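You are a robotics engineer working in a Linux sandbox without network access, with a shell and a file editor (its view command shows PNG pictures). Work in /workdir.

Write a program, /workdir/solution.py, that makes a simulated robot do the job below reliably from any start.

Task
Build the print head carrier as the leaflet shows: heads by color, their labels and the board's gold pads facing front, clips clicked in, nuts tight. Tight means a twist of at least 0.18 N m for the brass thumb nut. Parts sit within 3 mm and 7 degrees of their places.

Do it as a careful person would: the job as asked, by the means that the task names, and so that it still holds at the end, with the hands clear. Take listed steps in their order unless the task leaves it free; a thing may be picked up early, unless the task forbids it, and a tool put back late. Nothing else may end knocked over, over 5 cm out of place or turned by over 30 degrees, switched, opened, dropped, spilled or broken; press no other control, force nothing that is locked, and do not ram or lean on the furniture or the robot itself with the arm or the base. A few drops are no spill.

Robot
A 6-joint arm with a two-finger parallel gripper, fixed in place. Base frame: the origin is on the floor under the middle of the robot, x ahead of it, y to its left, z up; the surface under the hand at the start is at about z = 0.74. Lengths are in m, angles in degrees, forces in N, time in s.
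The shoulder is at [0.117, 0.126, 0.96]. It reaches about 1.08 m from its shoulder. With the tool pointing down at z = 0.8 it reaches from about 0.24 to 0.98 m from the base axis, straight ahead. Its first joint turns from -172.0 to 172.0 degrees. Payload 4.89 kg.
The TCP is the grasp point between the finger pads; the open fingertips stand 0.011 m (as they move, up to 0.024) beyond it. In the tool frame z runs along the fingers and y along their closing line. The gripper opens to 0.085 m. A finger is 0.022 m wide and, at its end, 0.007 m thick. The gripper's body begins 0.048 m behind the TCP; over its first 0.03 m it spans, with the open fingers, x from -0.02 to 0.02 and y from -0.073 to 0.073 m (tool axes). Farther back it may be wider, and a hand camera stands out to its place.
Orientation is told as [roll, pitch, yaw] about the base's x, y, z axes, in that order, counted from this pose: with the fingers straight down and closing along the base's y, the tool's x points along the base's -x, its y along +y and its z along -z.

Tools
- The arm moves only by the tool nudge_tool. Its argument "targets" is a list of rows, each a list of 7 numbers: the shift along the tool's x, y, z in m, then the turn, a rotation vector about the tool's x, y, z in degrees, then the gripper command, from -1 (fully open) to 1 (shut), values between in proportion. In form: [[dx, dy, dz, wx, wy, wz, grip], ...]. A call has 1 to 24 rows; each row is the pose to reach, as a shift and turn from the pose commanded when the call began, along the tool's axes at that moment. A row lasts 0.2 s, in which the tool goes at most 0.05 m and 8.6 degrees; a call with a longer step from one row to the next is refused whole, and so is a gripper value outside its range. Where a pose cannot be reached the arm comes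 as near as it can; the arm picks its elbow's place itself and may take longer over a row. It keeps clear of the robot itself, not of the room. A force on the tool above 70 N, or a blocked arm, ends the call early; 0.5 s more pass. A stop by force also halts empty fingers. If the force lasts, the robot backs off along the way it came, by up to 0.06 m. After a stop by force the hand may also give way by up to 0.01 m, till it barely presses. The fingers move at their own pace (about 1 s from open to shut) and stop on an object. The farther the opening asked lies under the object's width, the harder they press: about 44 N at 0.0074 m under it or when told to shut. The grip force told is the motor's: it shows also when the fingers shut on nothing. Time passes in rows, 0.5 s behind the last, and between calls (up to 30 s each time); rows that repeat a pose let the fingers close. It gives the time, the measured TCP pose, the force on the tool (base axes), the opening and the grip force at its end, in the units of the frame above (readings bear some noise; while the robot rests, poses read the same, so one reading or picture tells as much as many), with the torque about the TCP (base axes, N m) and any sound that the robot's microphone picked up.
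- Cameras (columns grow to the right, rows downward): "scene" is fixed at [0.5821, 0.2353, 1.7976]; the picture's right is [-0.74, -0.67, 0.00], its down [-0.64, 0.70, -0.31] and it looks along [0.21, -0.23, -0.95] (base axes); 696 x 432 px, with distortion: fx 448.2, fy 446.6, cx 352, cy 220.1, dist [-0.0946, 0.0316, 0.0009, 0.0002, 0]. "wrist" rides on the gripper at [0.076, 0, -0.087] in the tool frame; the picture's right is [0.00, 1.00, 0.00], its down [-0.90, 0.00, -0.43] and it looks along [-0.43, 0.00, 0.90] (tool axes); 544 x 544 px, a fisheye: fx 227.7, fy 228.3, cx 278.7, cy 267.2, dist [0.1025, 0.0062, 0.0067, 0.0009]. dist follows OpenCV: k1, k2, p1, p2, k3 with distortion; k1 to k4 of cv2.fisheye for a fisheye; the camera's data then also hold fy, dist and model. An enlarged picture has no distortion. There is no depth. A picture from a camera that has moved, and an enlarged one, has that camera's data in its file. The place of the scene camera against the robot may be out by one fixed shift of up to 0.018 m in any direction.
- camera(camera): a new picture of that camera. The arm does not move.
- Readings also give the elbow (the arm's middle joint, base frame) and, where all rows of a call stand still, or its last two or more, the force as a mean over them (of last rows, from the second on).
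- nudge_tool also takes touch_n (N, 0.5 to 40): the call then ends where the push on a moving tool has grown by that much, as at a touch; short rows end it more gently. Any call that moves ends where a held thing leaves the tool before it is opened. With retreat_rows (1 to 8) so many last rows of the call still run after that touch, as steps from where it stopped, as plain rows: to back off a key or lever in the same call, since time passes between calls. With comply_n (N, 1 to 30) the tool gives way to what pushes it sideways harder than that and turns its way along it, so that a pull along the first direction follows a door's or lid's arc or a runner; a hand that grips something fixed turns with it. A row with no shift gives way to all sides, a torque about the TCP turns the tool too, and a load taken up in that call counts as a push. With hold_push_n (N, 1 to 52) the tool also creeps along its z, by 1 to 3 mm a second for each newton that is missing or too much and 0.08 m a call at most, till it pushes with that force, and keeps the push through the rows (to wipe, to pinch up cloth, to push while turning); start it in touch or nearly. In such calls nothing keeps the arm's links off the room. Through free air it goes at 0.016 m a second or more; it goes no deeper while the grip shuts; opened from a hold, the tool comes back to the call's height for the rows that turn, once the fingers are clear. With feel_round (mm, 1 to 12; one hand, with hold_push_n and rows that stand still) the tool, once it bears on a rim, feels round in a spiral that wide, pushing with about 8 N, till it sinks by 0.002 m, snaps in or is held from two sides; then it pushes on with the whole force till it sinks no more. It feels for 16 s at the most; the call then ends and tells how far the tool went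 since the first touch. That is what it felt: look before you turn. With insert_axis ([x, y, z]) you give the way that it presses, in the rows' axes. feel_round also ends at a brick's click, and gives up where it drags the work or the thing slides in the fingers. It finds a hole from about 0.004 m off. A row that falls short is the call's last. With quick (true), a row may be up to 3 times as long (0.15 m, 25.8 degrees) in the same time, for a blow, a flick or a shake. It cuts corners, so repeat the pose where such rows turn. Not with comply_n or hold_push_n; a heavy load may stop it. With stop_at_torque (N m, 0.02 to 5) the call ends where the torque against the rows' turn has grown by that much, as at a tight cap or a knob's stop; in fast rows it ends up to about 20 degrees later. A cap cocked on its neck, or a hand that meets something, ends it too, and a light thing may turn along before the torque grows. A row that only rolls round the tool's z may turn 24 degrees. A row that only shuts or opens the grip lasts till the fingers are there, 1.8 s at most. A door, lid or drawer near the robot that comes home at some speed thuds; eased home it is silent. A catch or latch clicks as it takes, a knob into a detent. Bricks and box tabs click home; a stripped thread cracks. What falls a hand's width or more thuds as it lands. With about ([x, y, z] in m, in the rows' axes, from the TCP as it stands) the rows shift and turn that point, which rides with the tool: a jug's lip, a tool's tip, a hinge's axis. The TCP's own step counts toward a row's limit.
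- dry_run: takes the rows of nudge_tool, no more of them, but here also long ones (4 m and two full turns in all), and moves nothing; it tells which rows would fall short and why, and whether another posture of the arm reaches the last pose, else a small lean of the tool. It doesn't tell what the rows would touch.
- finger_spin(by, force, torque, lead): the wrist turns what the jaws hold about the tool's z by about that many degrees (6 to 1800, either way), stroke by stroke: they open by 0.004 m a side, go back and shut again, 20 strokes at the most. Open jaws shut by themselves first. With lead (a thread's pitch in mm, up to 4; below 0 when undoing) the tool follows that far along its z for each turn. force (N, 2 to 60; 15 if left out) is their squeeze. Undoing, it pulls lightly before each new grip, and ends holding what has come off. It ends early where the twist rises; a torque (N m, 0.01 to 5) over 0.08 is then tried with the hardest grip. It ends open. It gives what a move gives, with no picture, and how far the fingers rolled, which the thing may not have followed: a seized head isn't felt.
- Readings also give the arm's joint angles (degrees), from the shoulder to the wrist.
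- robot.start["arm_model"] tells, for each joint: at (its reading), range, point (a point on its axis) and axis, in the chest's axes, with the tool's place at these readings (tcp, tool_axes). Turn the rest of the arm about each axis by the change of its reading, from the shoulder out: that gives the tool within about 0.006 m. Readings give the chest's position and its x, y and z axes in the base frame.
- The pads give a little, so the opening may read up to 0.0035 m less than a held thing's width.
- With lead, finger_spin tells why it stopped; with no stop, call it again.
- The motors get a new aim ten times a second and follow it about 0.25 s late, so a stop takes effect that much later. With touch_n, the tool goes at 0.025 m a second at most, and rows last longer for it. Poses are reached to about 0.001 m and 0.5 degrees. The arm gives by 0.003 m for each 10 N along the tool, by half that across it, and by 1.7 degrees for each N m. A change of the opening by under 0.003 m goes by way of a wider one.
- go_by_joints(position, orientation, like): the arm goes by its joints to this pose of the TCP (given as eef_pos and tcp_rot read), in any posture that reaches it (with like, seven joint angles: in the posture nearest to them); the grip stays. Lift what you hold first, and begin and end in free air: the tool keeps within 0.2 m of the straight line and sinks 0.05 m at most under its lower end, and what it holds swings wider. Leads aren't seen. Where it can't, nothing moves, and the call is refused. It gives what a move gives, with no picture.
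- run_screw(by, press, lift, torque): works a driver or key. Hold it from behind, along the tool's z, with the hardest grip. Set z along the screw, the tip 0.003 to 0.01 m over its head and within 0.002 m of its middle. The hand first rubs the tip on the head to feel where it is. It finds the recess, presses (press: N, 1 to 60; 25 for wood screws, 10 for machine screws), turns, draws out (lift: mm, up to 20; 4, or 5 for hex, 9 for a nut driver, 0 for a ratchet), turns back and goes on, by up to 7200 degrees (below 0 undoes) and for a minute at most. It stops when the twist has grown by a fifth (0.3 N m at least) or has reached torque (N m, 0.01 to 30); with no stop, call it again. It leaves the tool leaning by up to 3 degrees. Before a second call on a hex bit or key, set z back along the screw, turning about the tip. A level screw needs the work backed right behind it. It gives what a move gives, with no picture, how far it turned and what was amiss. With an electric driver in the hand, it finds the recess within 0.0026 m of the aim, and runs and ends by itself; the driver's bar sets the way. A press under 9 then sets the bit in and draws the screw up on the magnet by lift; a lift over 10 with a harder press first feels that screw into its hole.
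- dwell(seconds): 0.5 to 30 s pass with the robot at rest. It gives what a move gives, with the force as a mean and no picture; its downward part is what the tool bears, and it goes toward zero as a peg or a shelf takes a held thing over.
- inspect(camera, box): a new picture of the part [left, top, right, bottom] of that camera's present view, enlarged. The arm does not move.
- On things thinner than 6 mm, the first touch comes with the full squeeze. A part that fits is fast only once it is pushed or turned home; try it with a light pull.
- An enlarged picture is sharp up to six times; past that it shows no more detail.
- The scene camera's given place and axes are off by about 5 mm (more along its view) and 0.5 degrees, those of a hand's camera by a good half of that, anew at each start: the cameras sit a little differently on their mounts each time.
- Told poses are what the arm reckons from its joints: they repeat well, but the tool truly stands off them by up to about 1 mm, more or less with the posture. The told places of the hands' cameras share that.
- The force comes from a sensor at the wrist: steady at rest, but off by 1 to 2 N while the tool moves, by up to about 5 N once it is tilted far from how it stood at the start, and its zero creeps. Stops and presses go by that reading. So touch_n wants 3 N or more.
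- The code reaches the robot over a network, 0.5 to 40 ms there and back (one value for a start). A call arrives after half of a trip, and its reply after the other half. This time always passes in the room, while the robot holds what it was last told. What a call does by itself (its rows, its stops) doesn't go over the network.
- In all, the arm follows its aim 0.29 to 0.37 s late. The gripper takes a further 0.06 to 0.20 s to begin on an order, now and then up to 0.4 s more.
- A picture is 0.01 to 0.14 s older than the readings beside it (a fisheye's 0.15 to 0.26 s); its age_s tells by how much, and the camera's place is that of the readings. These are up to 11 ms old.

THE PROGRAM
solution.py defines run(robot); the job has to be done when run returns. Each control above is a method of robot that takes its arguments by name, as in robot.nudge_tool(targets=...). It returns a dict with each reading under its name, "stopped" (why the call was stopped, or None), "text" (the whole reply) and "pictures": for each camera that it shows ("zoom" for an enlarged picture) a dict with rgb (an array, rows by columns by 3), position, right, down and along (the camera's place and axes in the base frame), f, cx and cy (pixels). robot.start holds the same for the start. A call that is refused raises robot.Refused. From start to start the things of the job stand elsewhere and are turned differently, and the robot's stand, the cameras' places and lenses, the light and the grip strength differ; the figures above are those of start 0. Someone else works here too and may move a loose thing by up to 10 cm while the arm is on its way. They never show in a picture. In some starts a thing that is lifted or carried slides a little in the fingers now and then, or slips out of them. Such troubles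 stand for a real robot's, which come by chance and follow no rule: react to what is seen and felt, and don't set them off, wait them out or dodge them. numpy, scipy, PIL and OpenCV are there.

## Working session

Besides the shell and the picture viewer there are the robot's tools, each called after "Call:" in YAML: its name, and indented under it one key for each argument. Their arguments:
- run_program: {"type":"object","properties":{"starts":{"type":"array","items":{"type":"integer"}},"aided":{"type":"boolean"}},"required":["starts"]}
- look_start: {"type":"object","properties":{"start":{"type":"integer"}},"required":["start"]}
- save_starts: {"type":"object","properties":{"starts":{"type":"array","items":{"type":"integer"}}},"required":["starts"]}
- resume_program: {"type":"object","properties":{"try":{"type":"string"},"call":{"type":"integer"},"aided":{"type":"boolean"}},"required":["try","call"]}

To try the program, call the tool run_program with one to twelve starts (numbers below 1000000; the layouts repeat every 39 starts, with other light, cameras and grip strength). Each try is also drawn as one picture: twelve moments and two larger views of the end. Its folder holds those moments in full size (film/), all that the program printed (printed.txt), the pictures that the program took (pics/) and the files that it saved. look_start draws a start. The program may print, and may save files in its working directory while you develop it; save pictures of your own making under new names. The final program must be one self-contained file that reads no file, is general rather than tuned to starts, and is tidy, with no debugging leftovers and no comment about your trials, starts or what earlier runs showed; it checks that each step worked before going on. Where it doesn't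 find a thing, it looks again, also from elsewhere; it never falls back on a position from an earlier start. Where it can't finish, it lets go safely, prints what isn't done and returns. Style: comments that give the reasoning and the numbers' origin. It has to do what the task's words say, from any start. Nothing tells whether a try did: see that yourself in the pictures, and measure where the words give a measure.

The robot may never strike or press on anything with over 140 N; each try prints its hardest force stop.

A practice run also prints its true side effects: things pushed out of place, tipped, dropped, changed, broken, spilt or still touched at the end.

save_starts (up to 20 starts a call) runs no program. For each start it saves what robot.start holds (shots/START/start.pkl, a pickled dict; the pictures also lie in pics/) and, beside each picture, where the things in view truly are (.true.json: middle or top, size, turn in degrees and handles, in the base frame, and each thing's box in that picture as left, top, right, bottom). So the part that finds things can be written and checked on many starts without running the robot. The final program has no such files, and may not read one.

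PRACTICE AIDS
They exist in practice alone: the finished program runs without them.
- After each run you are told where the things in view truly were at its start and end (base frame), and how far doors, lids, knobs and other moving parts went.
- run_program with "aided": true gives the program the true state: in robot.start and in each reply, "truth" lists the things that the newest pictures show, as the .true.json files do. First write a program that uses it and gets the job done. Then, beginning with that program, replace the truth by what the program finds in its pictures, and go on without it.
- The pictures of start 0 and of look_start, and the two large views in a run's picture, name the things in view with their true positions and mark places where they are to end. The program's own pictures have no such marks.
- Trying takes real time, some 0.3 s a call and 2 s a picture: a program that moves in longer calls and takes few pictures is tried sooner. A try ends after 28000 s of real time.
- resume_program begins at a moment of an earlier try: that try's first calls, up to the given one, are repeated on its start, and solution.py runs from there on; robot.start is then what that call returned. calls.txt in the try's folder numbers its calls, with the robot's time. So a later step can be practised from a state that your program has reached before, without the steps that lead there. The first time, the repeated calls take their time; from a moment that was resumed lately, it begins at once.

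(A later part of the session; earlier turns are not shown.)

```bash
cd /workdir && ls && wc -l src/* && cat src/70_job.py
```

```text
__pycache__
dev
pics
runs
shots
solution.py
src
start0
   241 src/10_geometry.py
   213 src/20_things.py
   164 src/30_arm.py
   177 src/40_sight.py
    37 src/45_eye.py
   346 src/50_spot.py
   434 src/60_bench.py
   469 src/70_job.py
  2081 total
# ---------------------------------------------------------------------------
# The job
# ---------------------------------------------------------------------------

THREAD = 6.0  # the turns from the stud's tip down to the cover, at a pitch of 1 mm
# Where to try when a part meets its pocket's rim; a chamfer takes in about 0.7 mm.
SEARCH = [(0, 0)] + [(size * x, size * y) for size, ways in (
    (0.7, 4), (1.5, 8), (2.8, 4)) for x, y in (
    (0, -1), (0, 1), (1, 0), (-1, 0), (0.8, -0.8), (-0.8, 0.8), (0.8, 0.8), (-0.8, -0.8))[:ways]]


class Setback(Exception):
    """A step didn't work, but it can be tried anew."""


class Impasse(Exception):
    """There is no way to go on."""


class Job:
    def __init__(self, robot):
        self.robot, self.hand = robot, Hand(robot)
        self.arm, self.eye = self.hand.arm, Eye(self.hand)
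        self.bench = self.plan = self.load = None
        self.fallen = None  # the kind of a part that has slipped out, and where that was
        self.ready = None  # a part whose pose is known, where one picture wouldn't tell it
        self.top = Z  # which way the latch bar's top faces, as far as is known

    # ----- Moving

    def travel(self, goal, grip=None):
        """Goes to the goal at 0.2 m/s, or at half of that with a part in the fingers."""
        stations = self.plan.route(self.hand.aim, goal, max(grip or 0, self.hand.opening), self.load)
        arrived = self.hand.go(*stations, step=21 if self.load else 42, grip=grip)
        dbg("travel stopped", self.hand.reply["stopped"], self.hand.measured[:3, 3]) if not arrived else 0  #DBG
        self.check_hold()
        if not arrived:
            self.rise()
            raise Setback("the arm was stopped on its way")

    def feel_to(self, *stations, step=5.0, force=6.0):
        """Goes slowly through the stations; tells whether it got there without a touch."""
        arrived = self.hand.go(*stations, step=step, touch_n=force)
        self.check_hold()
        return arrived

    def rise(self, straight=16.0):
        """Goes straight up by so much, then on to the height for travel."""
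        low, high = self.plan.way_up(self.hand.aim, self.load.hanging if self.load else 30, straight)
        for station, step in ((low, 8), (high, 21 if self.load else 42)):
            self.hand.go(station, step=step)
            self.check_hold()

    # ----- Looking

    def find_carrier(self):
        """Looks for the carrier from above the bench, then measures it from all round."""
        for x, y in ((660, 90), (560, 90), (740, 90), (660, 250), (660, -70)):
            self.hand.go(tool_pose((x, y, TABLE + 310), 0, 14))
            carrier = spot_carrier(self.eye.wide())
            if carrier is None:
                continue
            views = []
            # Far-apart places pin down the carrier's yaw, far-apart yaws the camera's mount.
            for yaw, x, y in ((0, -70, -30), (-75, -50, 20), (-150, -50, -20), (0, 70, -30),
                              (75, 50, 20), (150, 50, -20)):
                tool = tool_pose(moved(carrier, [x, y, 150]), heading(carrier) + 90 + yaw)
                if self.arm.spare(tool) > 5 and self.hand.go(tool):
                    views.append(self.eye.at(moved(carrier, corners((-100, 100, -75, 75, 7, DECK))), 0))
                    keep("cal", views[-1])  #DBG
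            carrier, error, support = calibrate(views, carrier)
            if support > 0.6 and len(views) > 3:
                self.eye.error, self.bench = error, Bench(carrier)
                self.plan = Planner(self.arm, self.bench)
                dbg("carrier", carrier[:2, 3], heading(carrier))  #DBG
                return
        raise Impasse("the carrier wasn't found")

    def survey(self, offset=0):
        """Overlapping wide views of the whole bench, from high enough to clear the leaflet."""
        views = []
        for y, lean, xs in ((-170, 0, (380, 130, -130, -380)), (20, 10, (-400, -200, 0, 200, 380))):
            for x in xs:
                place = moved(self.bench.carrier, [min(x + offset, 380), y - abs(offset), 310])
                tool = tool_pose(place, np.degrees(np.arctan2(place[1], place[0])) / 2, lean)
                self.travel(self.plan.within_reach(tool), FULL_OPENING)
                views.append(self.eye.wide())
                keep("survey", views[-1])  #DBG
        if len(self.bench.fixtures) == 1:
            leaflet = spot_leaflet(views, self.bench.carrier)
            if leaflet is not None:
                self.bench.fixtures.append((LEAFLET, leaflet @ LEAFLET_LEAN))
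        self.bench.update(views)
        dbg("survey missing", [s.kind.name for s in SEATS if self.bench.lacks(s.kind)])  #DBG

    def look_round(self, kind, place, wary=False, again=True):
        """Looks for a part from all round a place, and tells whether it was found.

        Unless `wary`, one good sighting on the bare bench is enough.
        One that lies on the carrier or leans on something is then moved to the bare bench.
        """
        guess, tried, views = Part(kind, kind.rests[-1], shift(*place[:2], TABLE + 20)), [], []
        for _ in range(4):
            tried.append(self.plan.look_pose(guess, self.hand.aim, tried))
            self.travel(tried[-1], FULL_OPENING)
            views.append(self.eye.at(guess.middle + corners(centred(210, 210, 0, 0)), 0))
            keep("round", views[-1], kind=kind.name, truth=_TRUTH[0], carrier=self.bench.carrier, at=place, n=len(self.bench.fitted))  #DBG
            for part in self.bench.update(views[-1:]):
                if part.kind is kind and (wary or part.solid.gap(self.bench.obstacles(part)) < 8):
                    part.merit = min(part.merit, SURE)  # one view can't tell whether it lies on its neighbour
            if not wary and not self.bench.lacks(kind, SURE):
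                return True
        doubtful = self.bench.doubtful(kind)
        part = spot_fallen(views, kind, place, self.bench.obstacles(*doubtful), doubtful)
        dbg("look round", kind.name, part.merit, part.raised, part.rest.tipped, part.spot[2, 2], against_truth(self, part))  #DBG
        if again and 0.3 < part.merit < 0.75 and norm((part.middle - place)[:2]) > 45:
            return self.look_round(kind, part.middle, wary, False)  # it was at the edge of the views
        if part.merit < SURE - 0.05:
            return False
        self.bench.parts = [p for p in self.bench.parts if p not in doubtful] + [part]
        if kind is BOARD and not part.rest.tipped:  # on its edge it can be taken as it is
            self.ready = part
        elif part.raised:
            self.move(part, self.plan.restage(part))
        return True

    def search(self, kind):
        """Searches the whole bench for a part, and then the carrier and whatever has its colour."""
        for offset in (0, 60, -60):
            self.survey(offset)
            if not self.bench.lacks(kind, SURE):
                return
            self.bench.upset |= self.bench.lacks(kind)
            for place in [part.middle for part in self.bench.doubtful(kind)] + [self.bench.carrier[:3, 3]]:
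                if self.look_round(kind, place):
                    return

    def examine(self, kind, near=None):
        """A part of this kind, seen close up just now, with its sides told apart."""
        tried, last, trust, searches = [], None, 0.0, 0
        for attempt in range(10):
            if searches < 2 and not any(part.kind is kind for part in self.bench.parts):
                searches += 1
                self.search(kind)
            if self.ready and self.ready.kind is kind:
                return self.ready
            known = [part for part in self.bench.parts if part.kind is kind]
            if not known:
                break
            part = min(known, key=lambda p: norm(p.middle - self.arm.base) - 1000 * p.merit
                       if near is None else norm(p.middle - near))
            tried.append(self.plan.look_pose(part, self.hand.aim, tried))
            self.travel(tried[-1], FULL_OPENING)
            view = self.eye.at(part.middle + corners(centred(110, 110, -10, 10)), 0)
            keep("look " + kind.name, view)  #DBG
            seen = [p for p in self.bench.update([view]) if p.kind is kind and p.merit > SURE - 0.05 * attempt]
            dbg("examine", kind.name, [(p.merit, p.rest.tipped, against_truth(self, p)) for p in seen])  #DBG
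            if not seen:  # it may have been moved, or lie on something
                self.bench.update([self.eye.at(part.middle + corners(centred(240, 240, 0, 0)), 0)])
                if part in self.bench.parts and (attempt % 2 or part.merit < 0.45):
                    self.bench.parts.remove(part)
                if self.bench.upset and (attempt % 2 or self.bench.lacks(kind)):
                    self.look_round(kind, part.middle, wary=True)
                continue
            sighting = min(seen, key=lambda p: norm(p.middle - part.middle))
            part, lead = sighting.oriented(view, self.bench.rests(kind))
            if kind is LATCH and part.frame[:3, 2] @ self.top < 0:  # no picture tells its top
                part = Part(kind, part.rest if part.rest.tipped else UPTURNED, part.spot @ turn(Z, 180), part.merit)
            self.bench.parts[self.bench.parts.index(sighting)] = part
            # A narrow lead wants a second look from elsewhere; looks that agree add up.
            trust = lead + (trust if last and kind.alike(last.frame, part.frame) else -trust)
            if trust > 0.33 - 0.03 * attempt:
                return part
            last = part
        raise Impasse(f"the {kind.name} wasn't found")

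    def look_in_hand(self, standing):
        view = self.eye.at(moved(self.hand.aim, self.load.points), 22)
        keep("A" if standing else "B", view, held=self.load.held, mount=self.eye.mount, kind=self.load.kind.name)  #DBG
        held, support = spot_held(view, self.eye.mount, self.load, standing)
        if support > 0.55:
            self.load.held = held

    def sight_seat(self, goal):
        """The goal as the camera sees it from here, so that the arm's own error drops out."""
        view = self.eye.at(moved(goal, self.load.shape.points), 35)
        keep("seat", view, held=self.load.held, goal=goal, mount=self.eye.mount, carrier=self.bench.carrier, n=len(self.bench.fitted), kind=self.load.kind.name)  #DBG
        world = inv(view.camera)
        around = Solid.join([view.hand, self.load.shape.at(inv(self.eye.mount) @ self.load.held)] + [
            seat.kind.shape.at(world @ self.bench.carrier @ seat.frame) for seat in self.bench.fitted])
        offset, support = fit(CARRIER, [view], lambda v, _: world @ shift(v) @ self.bench.carrier,
                              [0.4, 0.4, 0.3], [1, 0.7, 0.5], [around], 1)
        dbg("seat", offset, support, "told-aim", untwist(inv(self.hand.aim) @ view.told @ inv(MOUNT)))  #DBG
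        return shift(offset) @ goal

    # ----- Handling

    def holds(self, load):
        """Whether the fingers have stopped on the part; the pads give by up to 3.5 mm."""
        return self.hand.opening > max(self.hand.grip + 1, load.width - 3.5)

    def check_hold(self):
        """Raises a setback if the fingers have lost their part, and notes where to look for it."""
        load = self.load
        if not load:
            return
        if "left the tool" in (self.hand.reply["stopped"] or ""):
            self.hand.rows([self.hand.aim] * 3)  # time for empty fingers to shut
        if not self.holds(load):
            dbg("LOST", load.kind.name, self.hand.measured[:3, 3], self.hand.heard)  #DBG
            self.fallen = load.kind, self.hand.measured[:3, 3]
            self.load, self.bench.upset = None, True
            self.rise()
            raise Setback(f"the {load.kind.name} slipped out of the fingers")

    def pick(self, part, grasp, opening):
        tool, name = part.frame @ grasp.taking, part.kind.name
        load = Load(part.kind, part.rest, inv(grasp.holding), grasp.width)
        low, high = self.plan.way_up(tool, load.hanging)
        if part is self.ready:
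            self.ready = None
        self.travel(high, opening)
        if not self.feel_to(low, tool):
            dbg("touch on way to grasp", self.hand.reply["stopped"], self.hand.measured[:3, 3] - tool[:3, 3])  #DBG
            self.hand.go(high)
            raise Setback(f"something was in the way of the {name}")
        if part.kind is BOARD and grasp.width > 5:
            # Its edges are only 2 mm high: the fingertips have to slide along the bench, and a
            # hard squeeze would force the board out under them.
            self.feel_to(shift(0, 0, -6) @ tool, step=1.0, force=4)
            dbg("felt bench", self.hand.measured[:3, 3] - tool[:3, 3], self.hand.force)  #DBG
            self.hand.go(shift(0, 0, (fingertip(grasp.width) - fingertip(opening)) / 3) @ self.hand.measured)
            self.hand.set_grip(grasp.width - 3.5)
        else:
            self.hand.set_grip(0)
        dbg("gripped", grasp.width, self.hand.opening, self.hand.reply["grasp_force"], untwist(inv(tool) @ self.hand.measured), self.hand.force)  #DBG
        if not self.holds(load) or self.hand.opening > (grasp.width or grasp.span) + (4 if part.raised else 1.8):
            self.hand.set_grip(opening)
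            self.rise()
            raise Setback(f"the fingers missed the {name}")
        self.bench.parts.remove(part)
        if part.rest is IN_STAND:
            self.bench.fixtures.append((STAND, part.frame))
        # The pads centre the part; along them it stays where it stood.
        load.held[[0, 2], 3] += (inv(self.hand.measured) @ tool)[[0, 2], 3]
        self.load = load
        if grasp.width and not part.raised:
            self.look_in_hand(standing=True)
        self.rise()

    def let_go(self, spare, straight=16.0):
        self.hand.set_grip((self.load.width or self.hand.opening) + spare)
        self.load = None
        self.rise(straight)

    def set_down(self, frame, rest):
        load = self.load
        tool = frame @ inv(load.held)
        low, high = self.plan.way_up(tool, load.hanging)
        self.travel(high)
        if self.feel_to(low, shift(0, 0, 4) @ tool):
            self.feel_to(shift(0, 0, -5) @ tool, step=1.0, force=4)
        dbg("set down", untwist(inv(tool) @ self.hand.measured), self.hand.force, self.hand.reply["stopped"])  #DBG
        self.let_go(10)
        self.bench.parts.append(Part(load.kind, rest, frame @ inv(rest.frame)))
        if load.kind is LATCH:
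            self.top = frame[:3, 2]

    def pry(self, part):
        """Gets a wedged part out by any hold, or else by the fingertips' friction on its top."""
        plan = self.plan.pinch(part)
        stroke = not plan and self.plan.dragging(part)
        dbg("pry", plan and (plan[0].span, plan[1], part.frame[2, :3] @ plan[0].taking[:3, :3]), stroke and stroke[1])  #DBG
        if plan:
            self.move(part, plan)
            self.fallen = part.kind, self.bench.parts.pop().middle
        elif stroke:
            tool, way = stroke
            low, high = self.plan.way_up(tool, 30, 25)
            self.travel(high, 0)
            self.feel_to(low, shift(0, 0, -8) @ tool, step=2, force=5)
            self.feel_to(shift(0, 0, -2.5) @ self.hand.aim, force=15)  # the arm gives 3 mm for 10 N
            dbg("drag", way, self.hand.measured[:3, 3] - tool[:3, 3], self.hand.force)  #DBG
            self.feel_to(shift(way) @ self.hand.aim, step=3, force=20)
            self.rise()
            self.bench.parts.remove(part)
            self.ready, self.fallen = None, (part.kind, part.middle + way)

    def move(self, part, plan):
        if not plan:
            if self.bench.upset and part.rest is not IN_STAND:
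                self.pry(part)
            raise Setback(f"there was no proper hold on the {part.kind.name}")
        grasp, opening, frame, rest = plan
        dbg("restage", grasp.cost, opening, frame[:3, 3], part.rest.tipped, rest.tipped, part.frame[2, :3] @ grasp.taking[:3, :3])  #DBG
        self.pick(part, grasp, opening)
        self.set_down(frame, rest)

    def put_aside(self):
        """Sets down what is still in the fingers, at a free spot."""
        self.rise()
        load, obstacles = self.load, self.bench.obstacles()
        rest = BOARD.rests[0] if load.thin else load.rest
        frame = self.plan.place_for(self.plan.free_frames(rest, self.hand.aim[:3, 3], obstacles),
                                    inv(load.held), self.hand.opening, obstacles)
        if frame is None:
            raise Impasse(f"there is no room to set the {load.kind.name} down")
        self.set_down(frame, rest)
        if load.thin:  # without its stand it may fall flat
            self.fallen, self.bench.upset = (BOARD, self.bench.parts.pop().middle), True

    def take(self, seat):
        """Gets a part for this seat into the fingers; gives the pose that it has to go to."""
        for _ in range(6):
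            part = self.examine(seat.kind)
            direct = self.plan.direct(part, seat)
            if direct:
                grasp, opening, goal = direct
                dbg("direct", grasp.cost, opening)  #DBG
                self.pick(part, grasp, opening)
                return goal
            plan = None if part is self.ready and part.kind is BOARD else self.plan.restage(part)
            neighbour = not plan and self.plan.blocker(part, seat)
            if neighbour:
                dbg("blocker", neighbour.kind.name)  #DBG
                part = self.examine(neighbour.kind, neighbour.middle)
                plan = self.plan.restage(part)
            self.move(part, plan)
            if part.kind is BOARD or self.bench.parts[-1].rest is ON_END:
                self.ready = self.bench.parts[-1]
        raise Setback(f"no way was found to take the {seat.kind.name}")

    # ----- Fitting

    def height_over(self, goal):
        return (self.hand.measured @ self.load.held)[2, 3] - goal[2, 3]

    def state(self, tag, goal):  #DBG
        dbg(tag, "off", moved(inv(self.bench.carrier), (self.hand.measured @ self.load.held)[:3, 3]) - moved(inv(self.bench.carrier), goal[:3, 3]), "F", self.hand.force, self.hand.reply["torque"], self.hand.opening, self.hand.reply["stopped"], self.hand.heard)  #DBG

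    def on_stud(self):
        """Whether the nut has caught on its stud: it then holds against a nudge with some 5 N."""
        aim, before = self.hand.aim, self.hand.force
        self.hand.go(aim @ shift(0, 2, 0), step=1)
        held = (before - self.hand.force) @ aim[:3, 1]
        dbg("on stud", held)  #DBG
        self.hand.go(aim, step=1)
        return held > 2.5

    def find_way_in(self, seat, goal, offsets):
        """Lowers the part at each offset in turn; gives the tool's pose at the seat once it goes in."""
        height = seat.entry + 1.5
        for x, y in offsets:
            tool = shift(self.bench.carrier[:3, :2] @ [x, y + seat.bias]) @ goal @ inv(self.load.held)
            self.hand.go(shift(0, 0, max(0, height + 2.5 - self.height_over(goal))) @ self.hand.aim,
                         shift(0, 0, height + 2.5) @ tool)
            self.feel_to(*(shift(0, 0, z) @ tool for z in (max(height - 7, 3), 3, -4)), step=1.3, force=8)
            height = self.height_over(goal)
            self.state(f"down {x} {y}", goal)  #DBG
            # Near the bottom of a deep guide it is in, even if it has slid down in the fingers.
            if (self.on_stud() if seat.kind is NUT
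                    else height < max(3.5, seat.entry / 4.5) or "snap" in self.hand.heard):
                return tool
        return None

    def click_in(self, tool):
        """Pushes till the catch clicks; one that was silent has to bear a light pull."""
        for depth, force in ((6, 16), (11, 28)):
            self.feel_to(shift(0, 0, -depth) @ tool, step=1.3, force=force)
            self.state("pushed", tool @ self.load.held)  #DBG
            if "snap" in self.hand.heard:
                return True
        self.hand.go(tool, step=2)
        resting = self.hand.force[2]
        self.hand.go(shift(0, 0, 3) @ tool, step=1)
        self.state("pulled", tool @ self.load.held)  #DBG
        if self.hand.force[2] > min(resting, 0) - 4:
            return False
        self.feel_to(shift(0, 0, -4) @ tool, step=1.3, force=16)
        return True

    def tighten(self):
        """Spins the nut down its stud; tells whether the twist rose past the 0.18 N m asked for."""
        turned = 0.0
        for _ in range(8):
            reply = self.hand.note(self.robot.finger_spin(by=1800, lead=1.0, torque=0.2))
            turned += reply["fingers rolled"]
            dbg("spun", turned, reply["stopped"], self.hand.measured[:3, 3])  #DBG
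            # A twist that rises well before the thread's end is a snag, not the seat.
            if "rose to the torque" in (reply["stopped"] or "") and turned > 0.8 * 360 * THREAD:
                # Some more for a margin; a weak grip slips before that, which does no harm.
                self.hand.note(self.robot.finger_spin(by=240, lead=1.0, torque=0.3))
                dbg("margin", self.hand.reply["fingers rolled"], self.hand.reply["stopped"])  #DBG
                return True
        return False

    def insert(self, seat, goal, offsets):
        """Brings the held part home and lets go of it; tells whether it went in."""
        load = self.load

        def approach():
            return self.plan.way_up(goal @ inv(load.held), load.hanging, seat.entry + 4)

        self.travel(self.plan.backdrop(approach()[1], load))
        self.look_in_hand(standing=False)
        low, high = approach()
        self.travel(high)
        self.feel_to(low)
        self.hand.heard = ""
        tool = self.find_way_in(seat, self.sight_seat(goal), offsets)
        if tool is None:
            self.rise(seat.entry)
            return False
        if seat.clicks and not self.click_in(tool):
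            self.rise(seat.entry + 4)
            self.put_aside()
            if load.kind is LATCH and self.bench.upset:
                self.top = -Z  # it may have landed upside down
            raise Setback(f"the {load.kind.name} didn't click in")
        tight = seat.kind is not NUT or self.tighten()
        self.let_go(12 if seat.kind is NUT else 6)
        if not tight:
            raise Impasse("the nut didn't tighten")
        self.bench.fitted.append(seat)
        keep("done", self.eye.at(moved(goal, load.shape.points), 25), goal=goal, n=len(self.bench.fitted), carrier=self.bench.carrier, kind=load.kind.name)  #DBG
        return True

    def fit(self, seat):
        for _ in range(15):
            try:
                if self.load:
                    self.put_aside()
                if self.fallen:
                    (kind, place), self.fallen = self.fallen, None
                    if not self.look_round(kind, place):
                        self.search(kind)
                goal = self.take(seat)
                # A part that doesn't go in may have slid in the fingers: measure it once more.
                if self.insert(seat, goal, SEARCH[:9]) or self.insert(seat, goal, SEARCH):
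                    return
                raise Setback(f"the {seat.kind.name} didn't go in")
            except Setback as setback:
                print(f"Trying again: {setback}.")
                dbg("SETBACK", setback)  #DBG
        raise Impasse(f"the {seat.kind.name} couldn't be fitted")

    def withdraw(self):
        """Leaves the hand empty and clear of the work."""
        if self.load:
            self.put_aside()
        self.travel(tool_pose(moved(self.bench.carrier, [0, -220, 280]), 0), FULL_OPENING)


def run(robot):
    job, done = Job(robot), 0
    try:
        job.find_carrier()
        job.survey()
        for seat in SEATS:
            dbg("=====", seat.kind.name, job.hand.reply["t"])  #DBG
            job.fit(seat)
            done += 1
    except (Setback, Impasse, robot.Refused) as trouble:
        print(f"Stopped: {trouble}. Not done: {', '.join(seat.kind.name for seat in SEATS[done:])}.")
    try:
        if job.bench:
            job.withdraw()
    except (Setback, Impasse, robot.Refused) as trouble:
        print(f"The hand couldn't withdraw: {trouble}.")
```

```bash
cd /workdir && cat src/60_bench.py
```

```text
# ---------------------------------------------------------------------------
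# What stands on the bench, and where that leaves room for the hand
# ---------------------------------------------------------------------------

TRAVEL = TABLE + 118  # the lowest point of hand and part on the way: over the finished carrier
SURE = 0.65  # a true sighting mostly has more merit than this, a false one hardly ever


class Bench:
    """The carrier with what is fitted so far, the loose parts, and the fixed things around."""

    def __init__(self, carrier):
        self.carrier, self.fitted, self.parts = carrier, [], []
        self.fixtures = [(CARRIER, carrier)]
        self.upset = False  # once something has fallen, parts may lie any way up

    def rests(self, kind):
        if kind is BOARD and not any(shape is STAND for shape, _ in self.fixtures):
            return [IN_STAND]
        return kind.rests if self.upset else kind.rests[:1]

    def wanted(self, kind):
        return sum(seat.kind is kind and seat not in self.fitted for seat in SEATS)

    def lacks(self, kind, merit=0.0):
        """Whether a part of this kind is yet to be seen, or to be seen that well."""
        return sum(part.kind is kind and part.merit > merit for part in self.parts) < self.wanted(kind)

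    def doubtful(self, kind):
        return [part for part in self.parts if part.kind is kind and part.merit <= SURE]

    def standing(self):
        """Shapes and poses of all that isn't loose."""
        return self.fixtures + [(seat.kind.shape, self.carrier @ seat.frame) for seat in self.fitted]

    def obstacles(self, *but):
        return Solid.join([shape.at(frame) for shape, frame in self.standing()]
                          + [part.solid for part in self.parts if part not in but]
                          + [Solid.of([WALL], self.carrier)])

    def open_pixels(self, view):
        """The pixels of a view in which a loose part can show."""
        pixels = np.dstack(np.meshgrid(*(np.arange(n) for n in view.rgb.shape[1::-1])))
        x, y, _ = moved(inv(self.carrier), view.on_plane(pixels, TABLE)).transpose(2, 0, 1)
        taken = sum(view.cover(shape, frame) for shape, frame in self.standing())
        return view.open & (taken == 0) & (x > BENCH[0]) & (x < BENCH[1]) & (y > BENCH[2]) & (y < BENCH[3])

    def update(self, views):
        """Takes in what the views show of the loose parts; gives the parts seen in them.

        Sightings are taken best first, as long as they don't overlap. What was seen earlier
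        counts for less than a good new sighting, and less still if it should have shown now.
        """
        fresh, kinds = [], dict.fromkeys(seat.kind for seat in SEATS if seat not in self.fitted)
        for view in views:
            allowed = self.open_pixels(view)
            # Kinds of a vague colour come last, when what is plainly something else is ruled out.
            for kind in sorted(kinds, key=lambda k: (k is FELT) + (k.colour in ("felt", "black", "bronze"))):
                for part in spot_parts(view, kind, self.rests(kind), allowed):
                    if part.merit > (0.15 if self.upset else 0.35):  # one that leans fits badly
                        fresh.append(part)
                    if part.merit > 0.75:
                        allowed = allowed & (view.cover(part.rest.shape, part.frame) == 0)
        for part in self.parts:
            shown = any(v.inside(v.project(moved(part.frame, part.rest.shape.points))).all() for v in views)
            part.merit = min(part.merit, 0.5 if shown else 0.68)
        sightings, self.parts = sorted(fresh + self.parts, key=lambda p: -p.merit), []
        for part in sightings:
            if self.lacks(part.kind) and part.solid.gap(self.obstacles()) > -3:
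                self.parts.append(part)
        return [part for part in self.parts if part in fresh]


class Grasp:
    """The tool's pose in a part's frame as it takes it and as it then holds it; a width of 0 isn't known."""

    def __init__(self, taking, holding, width, cost, span=None):
        self.taking, self.holding, self.width, self.cost = taking, holding, width, cost
        self.span = span or width  # the opening that just clears the part as it lies


class Load:
    """A part in the fingers, with its pose in the tool frame and the way up it was taken."""

    def __init__(self, kind, rest, held, width):
        self.kind, self.shape, self.rest, self.held, self.width = kind, kind.shape, rest, held, width

    @property
    def points(self):
        return moved(self.held, self.shape.points)

    @property
    def thin(self):
        """Whether it is the board, held by its faces."""
        return 0 < self.width < 5

    @property
    def hanging(self):
        return max(30, self.points[:, 2].max())


def grasps(kind, rest, tips, leans, tilts=(0,), offsets=(0,), ends=True):
    """Ways to take a resting part with the lowest corner of the pads `tips` over its underside.

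    A lean turns the tool about the closing line, so the pads still lie flat on the part; it
    gains reach. A tilt leans it across that line, and the part rocks over as the pads close.
    """
    square = pose(rest.frame[:3, :3].round())
    floor = kind.shape.at(square).lowest()
    round_part = kind is NUT and rest.tipped != 1
    pad = np.array(list(itertools.product(range(-10, 11, 2), [0], range(-1, -37, -2))))  # 4 mm2 each
    for yaw in kind.turns if round_part else (0, 180, 90, 270):
        box = moved(square if round_part else turn(Z, -yaw) @ square, corners(rest.hold))
        middle, (length, width, _), top = box.mean(0), np.ptp(box, axis=0), box[:, 2].max()
        height = (floor + tips + min(top, floor + tips + 30)) / 2
        outer = (length / 2 - 14, 14 - length / 2) if ends and length > 50 else ()
        for lean, along in itertools.product(leans, (*offsets, *outer)) if width < 60 else ():
            sine, cosine = abs(np.sin(np.radians(lean))), np.cos(np.radians(lean))
            grip = shift(middle[0] + along, middle[1], height)
            for tilt in tilts:
                # The pads are 22 mm wide; a tilt lowers one of them, as they stand 12 mm open.
                depth = (height - floor - tips - 11 * sine - abs(np.radians(tilt)) * (width / 2 + 9)) / cosine
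                tip = turn(Y, -lean) @ DOWN @ shift(0, 0, depth)
                area = 4 * (abs(moved(grip @ tip, pad) - middle) <= np.ptp(box, axis=0) / 2).all(1).sum()
                if area >= 40:
                    frame, tool = inv(square) @ turn(Z, yaw) @ grip, tip @ shift(0, 0, -fingertip(width))
                    cost = (abs(lean) / 5 + abs(tilt) + 400 / area + 5 * (along in outer)
                            + 3 * (yaw % 180 != 0 and not round_part))
                    yield Grasp(frame @ turn(X, tilt) @ tool, frame @ tool, width, cost)


# A board that has fallen flat is taken by its long edges and laid on the bays, with its top edge
# 17 mm out over their front wall; its middle is then still 6 mm behind the wall's face.
ON_BAYS = shift(0, -30.3, BAY_RIM + 2) @ turn(X, 90)


# The cover and the latch bar are too long to be taken by their ends. Toppled, they are held high
# up, rolled about their length past the tipping point, and let go to fall the rest of the way.
# The angles from upright to let go at: from the side (the latch tips at 50), and from upside
# down (the cover tips at 146).
ROLLED = {1: 43, 2: 138}


def upending_grasps(part):
    """Ways to take a flat board by the faces of its overhanging top, from 25 degrees above level.

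    As the pads close, they tip it up about its foot. It may be pushed away by some mm before the
    upper pad meets it, so the fingers go 5 mm deeper than they are then taken to hold it.
    """
    span = 2 + 2 * BOARD.shape.size[2] * np.sin(np.radians(25))
    for grasp in grasps(BOARD, BOARD.rests[0], 35, (0, 10, -10, 20, -20), ends=False):
        taking = turn(X, -25 * np.sign(part.frame[2, 1])) @ shift(0, 0, -5) @ grasp.holding
        yield Grasp(taking, grasp.holding, grasp.width, grasp.cost, span)


class Planner:
    """Finds poses and ways that the arm reaches and that keep it clear of everything."""

    def __init__(self, arm, bench):
        self.arm, self.bench, self.random = arm, bench, np.random.default_rng(0)

    def room(self, tool, opening, obstacles, load=None):
        """The least gap between the arm's end and the obstacles; below 0 also if out of reach."""
        if self.arm.spare(tool) < 3:
            return -100.0
        solids = [Solid.of(hand_boxes(opening), tool), self.arm.links(tool)]
        if load:
            solids.append(load.shape.at(tool @ load.held))
        solid = Solid.join(solids)
        return min(solid.gap(obstacles, 12), 3 * (solid.lowest() - TABLE))

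    def within_reach(self, tool):
        """The pose, drawn towards the shoulder and turned off the roll's stop as far as need be."""
        inward = unit((self.arm.base - tool[:3, 3]) * [1, 1, 0])
        for _ in range(60):
            roll = self.arm.roll(tool)
            if abs(roll) > self.arm.roll_limit - 0.5:
                tool = tool @ turn(Z, -np.sign(roll))
            elif self.arm.span(tool) > self.arm.upper + self.arm.fore - 6:
                tool = shift(4 * inward) @ tool
            else:
                break
        return tool

    def way_up(self, tool, hanging, straight=16.0):
        """From a grasp up to where the hand travels, with a part `hanging` so far below the TCP."""
        up = Z - tool[2, 1] * tool[:3, 1]  # at first along the pads, in case they are tilted
        first = shift(straight * up / max(up[2], 0.1)) @ tool
        rise = max(TRAVEL + hanging - first[2, 3], 10)
        return [first, self.within_reach(shift(rise * (Z - tool[:3, 2] * [0.7, 0.7, 0])) @ first)]

    def way_room(self, stations, opening, obstacles, load=None, step=25.0):
        poses = [p for a, b in zip(stations, stations[1:]) for p in self.arm.between(a, b, step, 20)]
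        least = np.inf
        for tool in poses:
            least = min(least, self.room(tool, opening, obstacles, load))
            if least < 0:
                break
        return least

    def grasp_room(self, tool, width, obstacles):
        """The room at a grasp and on the way to it, and the opening to come with."""
        best = (self.room(tool, width, obstacles), width + 6)
        if best[0] > 0:
            way = [tool, tool] + self.way_up(tool, 30)
            best = max((min(best[0], self.way_room(way, width + extra, obstacles), extra / 2 - 1),
                        width + extra) for extra in (7, 14))
        return best

    def detour(self, start, goal, load):
        """A station by which a load goes round things rather than over them, lest it fall on one."""
        obstacles, radius = self.bench.obstacles(), max(load.shape.size[:2]) / 2 + 12
        a, b = (moved(tool @ load.held, load.shape.middle) for tool in (start, goal))
        best = (np.inf,)
        for x, y in itertools.product(range(-200, 201, 40), repeat=2):
            via = (a + b) / 2 + [x, y, 0]
            cost = sum(norm(via - end) * (1 + 8 * obstacles.beneath(np.linspace(end, via, 20), radius).mean())
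                       for end in (a, b))
            best = min(best, (cost, x, y))
        way = self.arm.between(start, goal, norm(goal[:3, 3] - start[:3, 3]) / 39.5 + 1e-6, 360)
        return self.within_reach(shift(*best[1:], 0) @ way[len(way) // 2])

    def route(self, start, goal, opening, load=None):
        """Stations from start to goal: straight if that is clear, else nearer to the robot and higher."""
        obstacles, best = self.bench.obstacles(), (-np.inf, [goal])
        inward = [unit((self.bench.carrier[:3, 3] - [250, 0, 0] - p[:3, 3]) * [1, 1, 0]) for p in (start, goal)]
        ways = [[self.detour(start, goal, load)], []] if load else [[]]
        ways += [[self.within_reach(shift(back * way + up * Z) @ p) for p, way in zip((start, goal), inward)]
                 for back, up in ((0, 40), (60, 30), (120, 60), (200, 80))]
        for way in ways:
            room = self.way_room([start, *way, goal], opening, obstacles, load, 40)
            if room > best[0] + 1:
                best = (room, [*way, goal])
            if room > 8:
                break
        return best[1]

    def look_pose(self, part, now, tried=()):
        """A pose from which the camera sees two sides of the part, aslant and unhidden."""
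        obstacles, others = self.bench.obstacles(), self.bench.obstacles(part)
        points, options = moved(part.frame, part.rest.shape.points), []
        for yaw, lean in itertools.product(range(0, 360, 15), (0, 10, 20, 30)):
            axes = tool_pose((0, 0, 0), yaw, lean)
            sight = (axes @ MOUNT)[:3, :3] @ unit(np.array([0, -0.07, 1]))  # just above the fingers
            eye = part.middle - sight * (TRAVEL + 105 - part.middle[2]) / -sight[2]
            tool = shift(eye - (axes @ MOUNT)[:3, 3]) @ axes
            if self.arm.spare(tool) < 6:
                continue
            facing = abs(sight @ part.spot[:3, :2])
            cost = (-100 * min(*facing, 0.25) + lean / 6 + abs(self.arm.roll(tool) - self.arm.roll(now)) / 40
                    + sum(max(0, 20 - apart(tool, other)[1] / 4) for other in tried))
            options.append((cost, len(options), tool, eye))
        best = None
        for cost, _, tool, eye in sorted(options)[:40]:
            cost += 60 * others.hides(eye, points).mean()
            if (best is None or cost < best[0]) and self.room(tool, FULL_OPENING, obstacles) > 8:
                best = (cost, tool)
        return best[1] if best else now

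    def backdrop(self, tool, load):
        """A pose near this one in which the camera sees the held part against the bare bench."""
        obstacles, best = self.bench.obstacles(), None
        eye = moved(tool, MOUNT[:3, 3])
        grown = corners(np.c_[load.shape.low - 4, load.shape.high + 4].ravel())
        rays = moved(tool @ load.held, (grown[:, None] + grown[None]).reshape(-1, 3) / 2) - eye
        behind = eye + rays * (TABLE - eye[2]) / rays[:, 2:]
        for x, y in itertools.product(range(-160, 161, 40), range(-280, 1, 40)):
            way = self.bench.carrier[:3, :2] @ [x, y]
            cost = (norm(way) + 1500 * obstacles.hides(eye + way, behind + way).mean()
                    + 150 * obstacles.beneath(eye + rays + way, 8).mean())
            if ((best is None or cost < best[0])
                    and self.room(shift(way) @ tool, load.width, obstacles, load) > 8):
                best = (cost, shift(way) @ tool)
        return best[1] if best else tool

    def direct(self, part, seat, *ignored):
        """The best grasp that serves both on the bench and at the seat: (grasp, opening, goal)."""
        kind, obstacles, best = part.kind, self.bench.obstacles(part, *ignored), None
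        if part.rest.tipped:
            options = upending_grasps(part) if kind is BOARD else ()
        elif kind is BOARD:  # it can't well be set down and taken anew, so any grasp has to do
            options = grasps(kind, part.rest, kind.tips[0], (0, 10, -10, 20, -20, 30, -30), range(-24, 25, 3))
        else:
            options = grasps(kind, part.rest, kind.tips[0], (0,) if kind is NUT else (0, 8, -8, 15, -15))
        for grasp in sorted(options, key=lambda g: g.cost):
            if best and grasp.cost > best[0]:
                break
            room, opening = self.grasp_room(part.frame @ grasp.taking, grasp.span, obstacles)
            for yaw in kind.turns if room > 1.5 else ():
                goal = self.bench.carrier @ seat.frame @ turn(Z, yaw)
                tool = goal @ grasp.holding
                # The fingers that spin a nut have to stay clear of the cover's grip.
                if kind is NUT and abs(tool[:3, 1] @ self.bench.carrier[:3, 1]) < 0.95:
                    continue
                there = self.way_room([tool, tool] + self.way_up(tool, 60, seat.entry + 8), grasp.width + 6,
                                      obstacles)
                cost = grasp.cost + 2 * max(0, 5 - room) + max(0, 3 - there) + abs(self.arm.roll(tool)) / 90
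                if there > 0.5 and (best is None or cost < best[0]):
                    best = (cost, grasp, opening, goal)
        return best and best[1:]

    def free_frames(self, rest, near, obstacles):
        """Poses to rest in, well within reach, off the bench's edge and with room all round, nearest first."""
        radius, spots = max(rest.shape.size) / 2 + 30, []
        for x, y in itertools.product(range(-400, 301, 35), range(BENCH[2] + 150, 41, 35)):
            place = moved(self.bench.carrier, [x, y, 0])
            if 430 < norm((place - self.arm.base)[:2]) < 830:
                room = Solid.of([centred(2 * radius, 2 * radius, 0, 60)], shift(place)).gap(obstacles, 40)
                if room > 0:
                    spots.append((norm(place - near) - 6 * room, *place[:2]))
        return [on_table(x, y, heading(self.bench.carrier) + yaw) @ rest.frame
                for _, x, y in sorted(spots)[:24:3] for yaw in (0, 90, -90, 180)]

    def place_for(self, frames, holding, width, obstacles):
        """The first of the poses at which the hand has room to set a part down."""
        return next((f for f in frames if self.grasp_room(f @ holding, width, obstacles)[0] > 1.2), None)

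    def takings(self, part, rest, obstacles, tips=None):
        """Grasps that take a part and can set it down to rest in this way: (cost, grasp, opening).

        A toppled part is righted on the way by a quarter turn about the closing line: the tool
        takes it leaning one way and sets it down leaning the other.
        """
        kind = part.kind
        if rest is part.rest:
            ways = (range(-50, 51, 10), (0,) if kind is BOARD else (0, 8, -8, 14, -14, 20, -20),
                    (0, 5, -5, 10, -10) if part.raised else (0,))
        else:
            ways = (35, -35, 45, -45, 55, -55, 63, -63), (0,), range(-9, 10, 3)
        lowest = 0.5 if kind is BOARD else 3 if part.rest.tipped == 1 or part.raised else kind.tips[1]
        extras = (0, 4, 8, 13, 25, 40) if part.raised else (60, 70) if part.rest is ON_END else (0, 5)
        options = [grasp for extra in extras
                   for grasp in grasps(kind, part.rest, (tips or lowest) + extra, *ways)]
        for grasp in sorted(options, key=lambda g: g.cost):
            tool, setting = part.frame @ grasp.taking, rest.frame @ grasp.holding
            hand = Solid.of(hand_boxes(grasp.width + 2), setting)
            level = rest is part.rest or abs(setting[2, 1]) < 0.01
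            if level and hand.lowest() > lowest / 2 and hand.gap(kind.shape.at(rest.frame)) > 0:
                room, opening = self.grasp_room(tool, grasp.width, obstacles)
                if room > 1.2:
                    cost = grasp.cost + 2 * max(0, 5 - room) + abs(self.arm.roll(tool)) / 90 + 20 * tool[2, 2]
                    yield cost, grasp, opening

    def stages(self, part, obstacles):
        """Where a part may go next, best first: (how it then rests, the poses for that, the tips' height)."""
        kind = part.kind

        def free(rest):
            return self.free_frames(rest, part.middle, obstacles)

        def handy(rest):  # a part that still lies is of use only where it can be righted
            return [frame for frame in free(rest) if not rest.tipped or any(
                next(self.takings(Part(kind, rest, frame @ inv(rest.frame)), better, obstacles), None)
                for better in kind.righter(rest))]

        if kind is BOARD:
            on_bays = self.bench.carrier @ ON_BAYS @ turn(Z, 0 if part.frame[2, 1] > 0 else 180)
            if part.rest.tipped:
                yield part.rest, free(part.rest) if part.raised else [on_bays], None
        elif kind in (COVER, LATCH) and part.rest in kind.rests[1:]:
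            frames = free(kind.tipped_by(turn(X, ROLLED[part.rest.tipped])))
            yield part.rest, [shift(0, 0, z) @ frame for z in (0, 4) for frame in frames], 14
            yield part.rest, free(part.rest), None
        else:
            for rest in ([] if part.raised else kind.righter(part.rest)) + [part.rest]:
                if next(self.takings(part, rest, obstacles), None):
                    yield rest, handy(rest), None

    def restage(self, part, *ignored):
        """How to move a part to a better place: (grasp, opening, its new pose, how it then rests)."""
        obstacles = self.bench.obstacles(part, *ignored)
        for rest, frames, tips in self.stages(part, obstacles):
            takings = itertools.islice(self.takings(part, rest, obstacles, tips), 13)
            for _, grasp, opening in sorted(takings, key=itemgetter(0)):
                frame = self.place_for(frames, grasp.holding, grasp.width, obstacles)
                if frame is not None:
                    return grasp, opening, frame, rest
        return None

    def blocker(self, part, seat):
        """The neighbour to move out of the way of a part that can't be taken."""
        def helps(*others):
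            return self.direct(part, seat, *others) or self.restage(part, *others)

        near = sorted((p for p in self.bench.parts if p is not part), key=lambda p: norm(p.middle - part.middle))
        movable = [p for p in near[:5] if self.restage(p)]
        return next((p for p in movable if helps(p)), movable[0]) if movable and helps(*movable) else None

    def pinch(self, part):
        """As restage(), for a wedged part: by any hold, however small or askew.

        The holds are drawn at random, so that no two tries are alike, and rated by how much of the
        part faces each pad within 30 degrees, which the rubber's friction allows.
        """
        shape, obstacles, holds = part.kind.shape, self.bench.obstacles(part), []
        body, (points, areas) = part.frame @ shift(shape.middle), shape.skin
        for yaw, lean, tilt in self.random.uniform([0, -50, -40], [360, 50, 40], (20000, 3)):
            place = moved(body, self.random.normal(self.random.choice(points), 4))
            tips = tool_pose(place, yaw, lean) @ turn(X, tilt)
            (x, y, z), facing = moved(inv(tips) @ body, points).T, areas @ body[:3, :3].T @ tips[:3, 1]
            between = (abs(x) < 11) & (z < 0) & (z > -37)  # the pads' extent
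            area = min(f[between & (f > 0.87 * norm(areas))].sum() for f in (facing, -facing))
            y = y[(abs(x) < 14) & (z < 3)]
            if area > 20 and np.ptp(y) < 60:
                holds.append((area, tips @ shift(0, (y.max() + y.min()) / 2, -fingertip(np.ptp(y))), np.ptp(y)))
        rest = part.kind.tipped_by(pose(part.frame[:3, :3]))
        frames = self.free_frames(rest, part.middle, obstacles)
        for _, tool, span in sorted(holds, key=itemgetter(0), reverse=True):
            room, opening = self.grasp_room(tool, span, obstacles)
            if room > 0.8 and Solid.of(hand_boxes(opening), tool).gap(part.solid) > 0.5:
                hold = inv(part.frame) @ tool
                frame = self.place_for([shift(0, 0, z) @ f for z in (0, 8) for f in frames], hold, span, obstacles)
                if frame is not None:
                    return Grasp(hold, hold, 0, 0, span), opening, frame, rest
        return None

    def dragging(self, part):
        """Where the shut fingertips press on a part, and the way they draw it; chance varies that."""
        obstacles, options = self.bench.obstacles(part), []
        plumb = part.middle + np.outer(range(70), Z)
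        top = plumb[part.solid.holds(plumb, 0.5)][-1]
        spots = self.free_frames(part.rest, part.middle, obstacles)
        for angle in range(0, 360, 15) if spots else ():
            way = turn(Z, angle)[:3, 0]
            free = next((far for far in range(15, 45, 5)  # it can ride over a pocket's rim
                         if part.rest.shape.at(shift(far * way + 8 * Z) @ part.frame).gap(obstacles) < -1), 45)
            merit = free + 15 * way @ unit(spots[0][:3, 3] - part.middle) + self.random.uniform(0, 30)
            options.append((merit, free * way))
        options.sort(key=itemgetter(0), reverse=True)
        for (_, way), lean, yaw in itertools.product(options, (0, 20, 40), range(0, 360, 30)):
            tool = tool_pose(top, yaw, lean) @ shift(0, 0, -fingertip(0))
            if self.way_room([shift(way) @ tool] * 2 + [tool] + self.way_up(tool, 30), 0, obstacles, step=8) > 1.5:
                return tool, way
        return None
```

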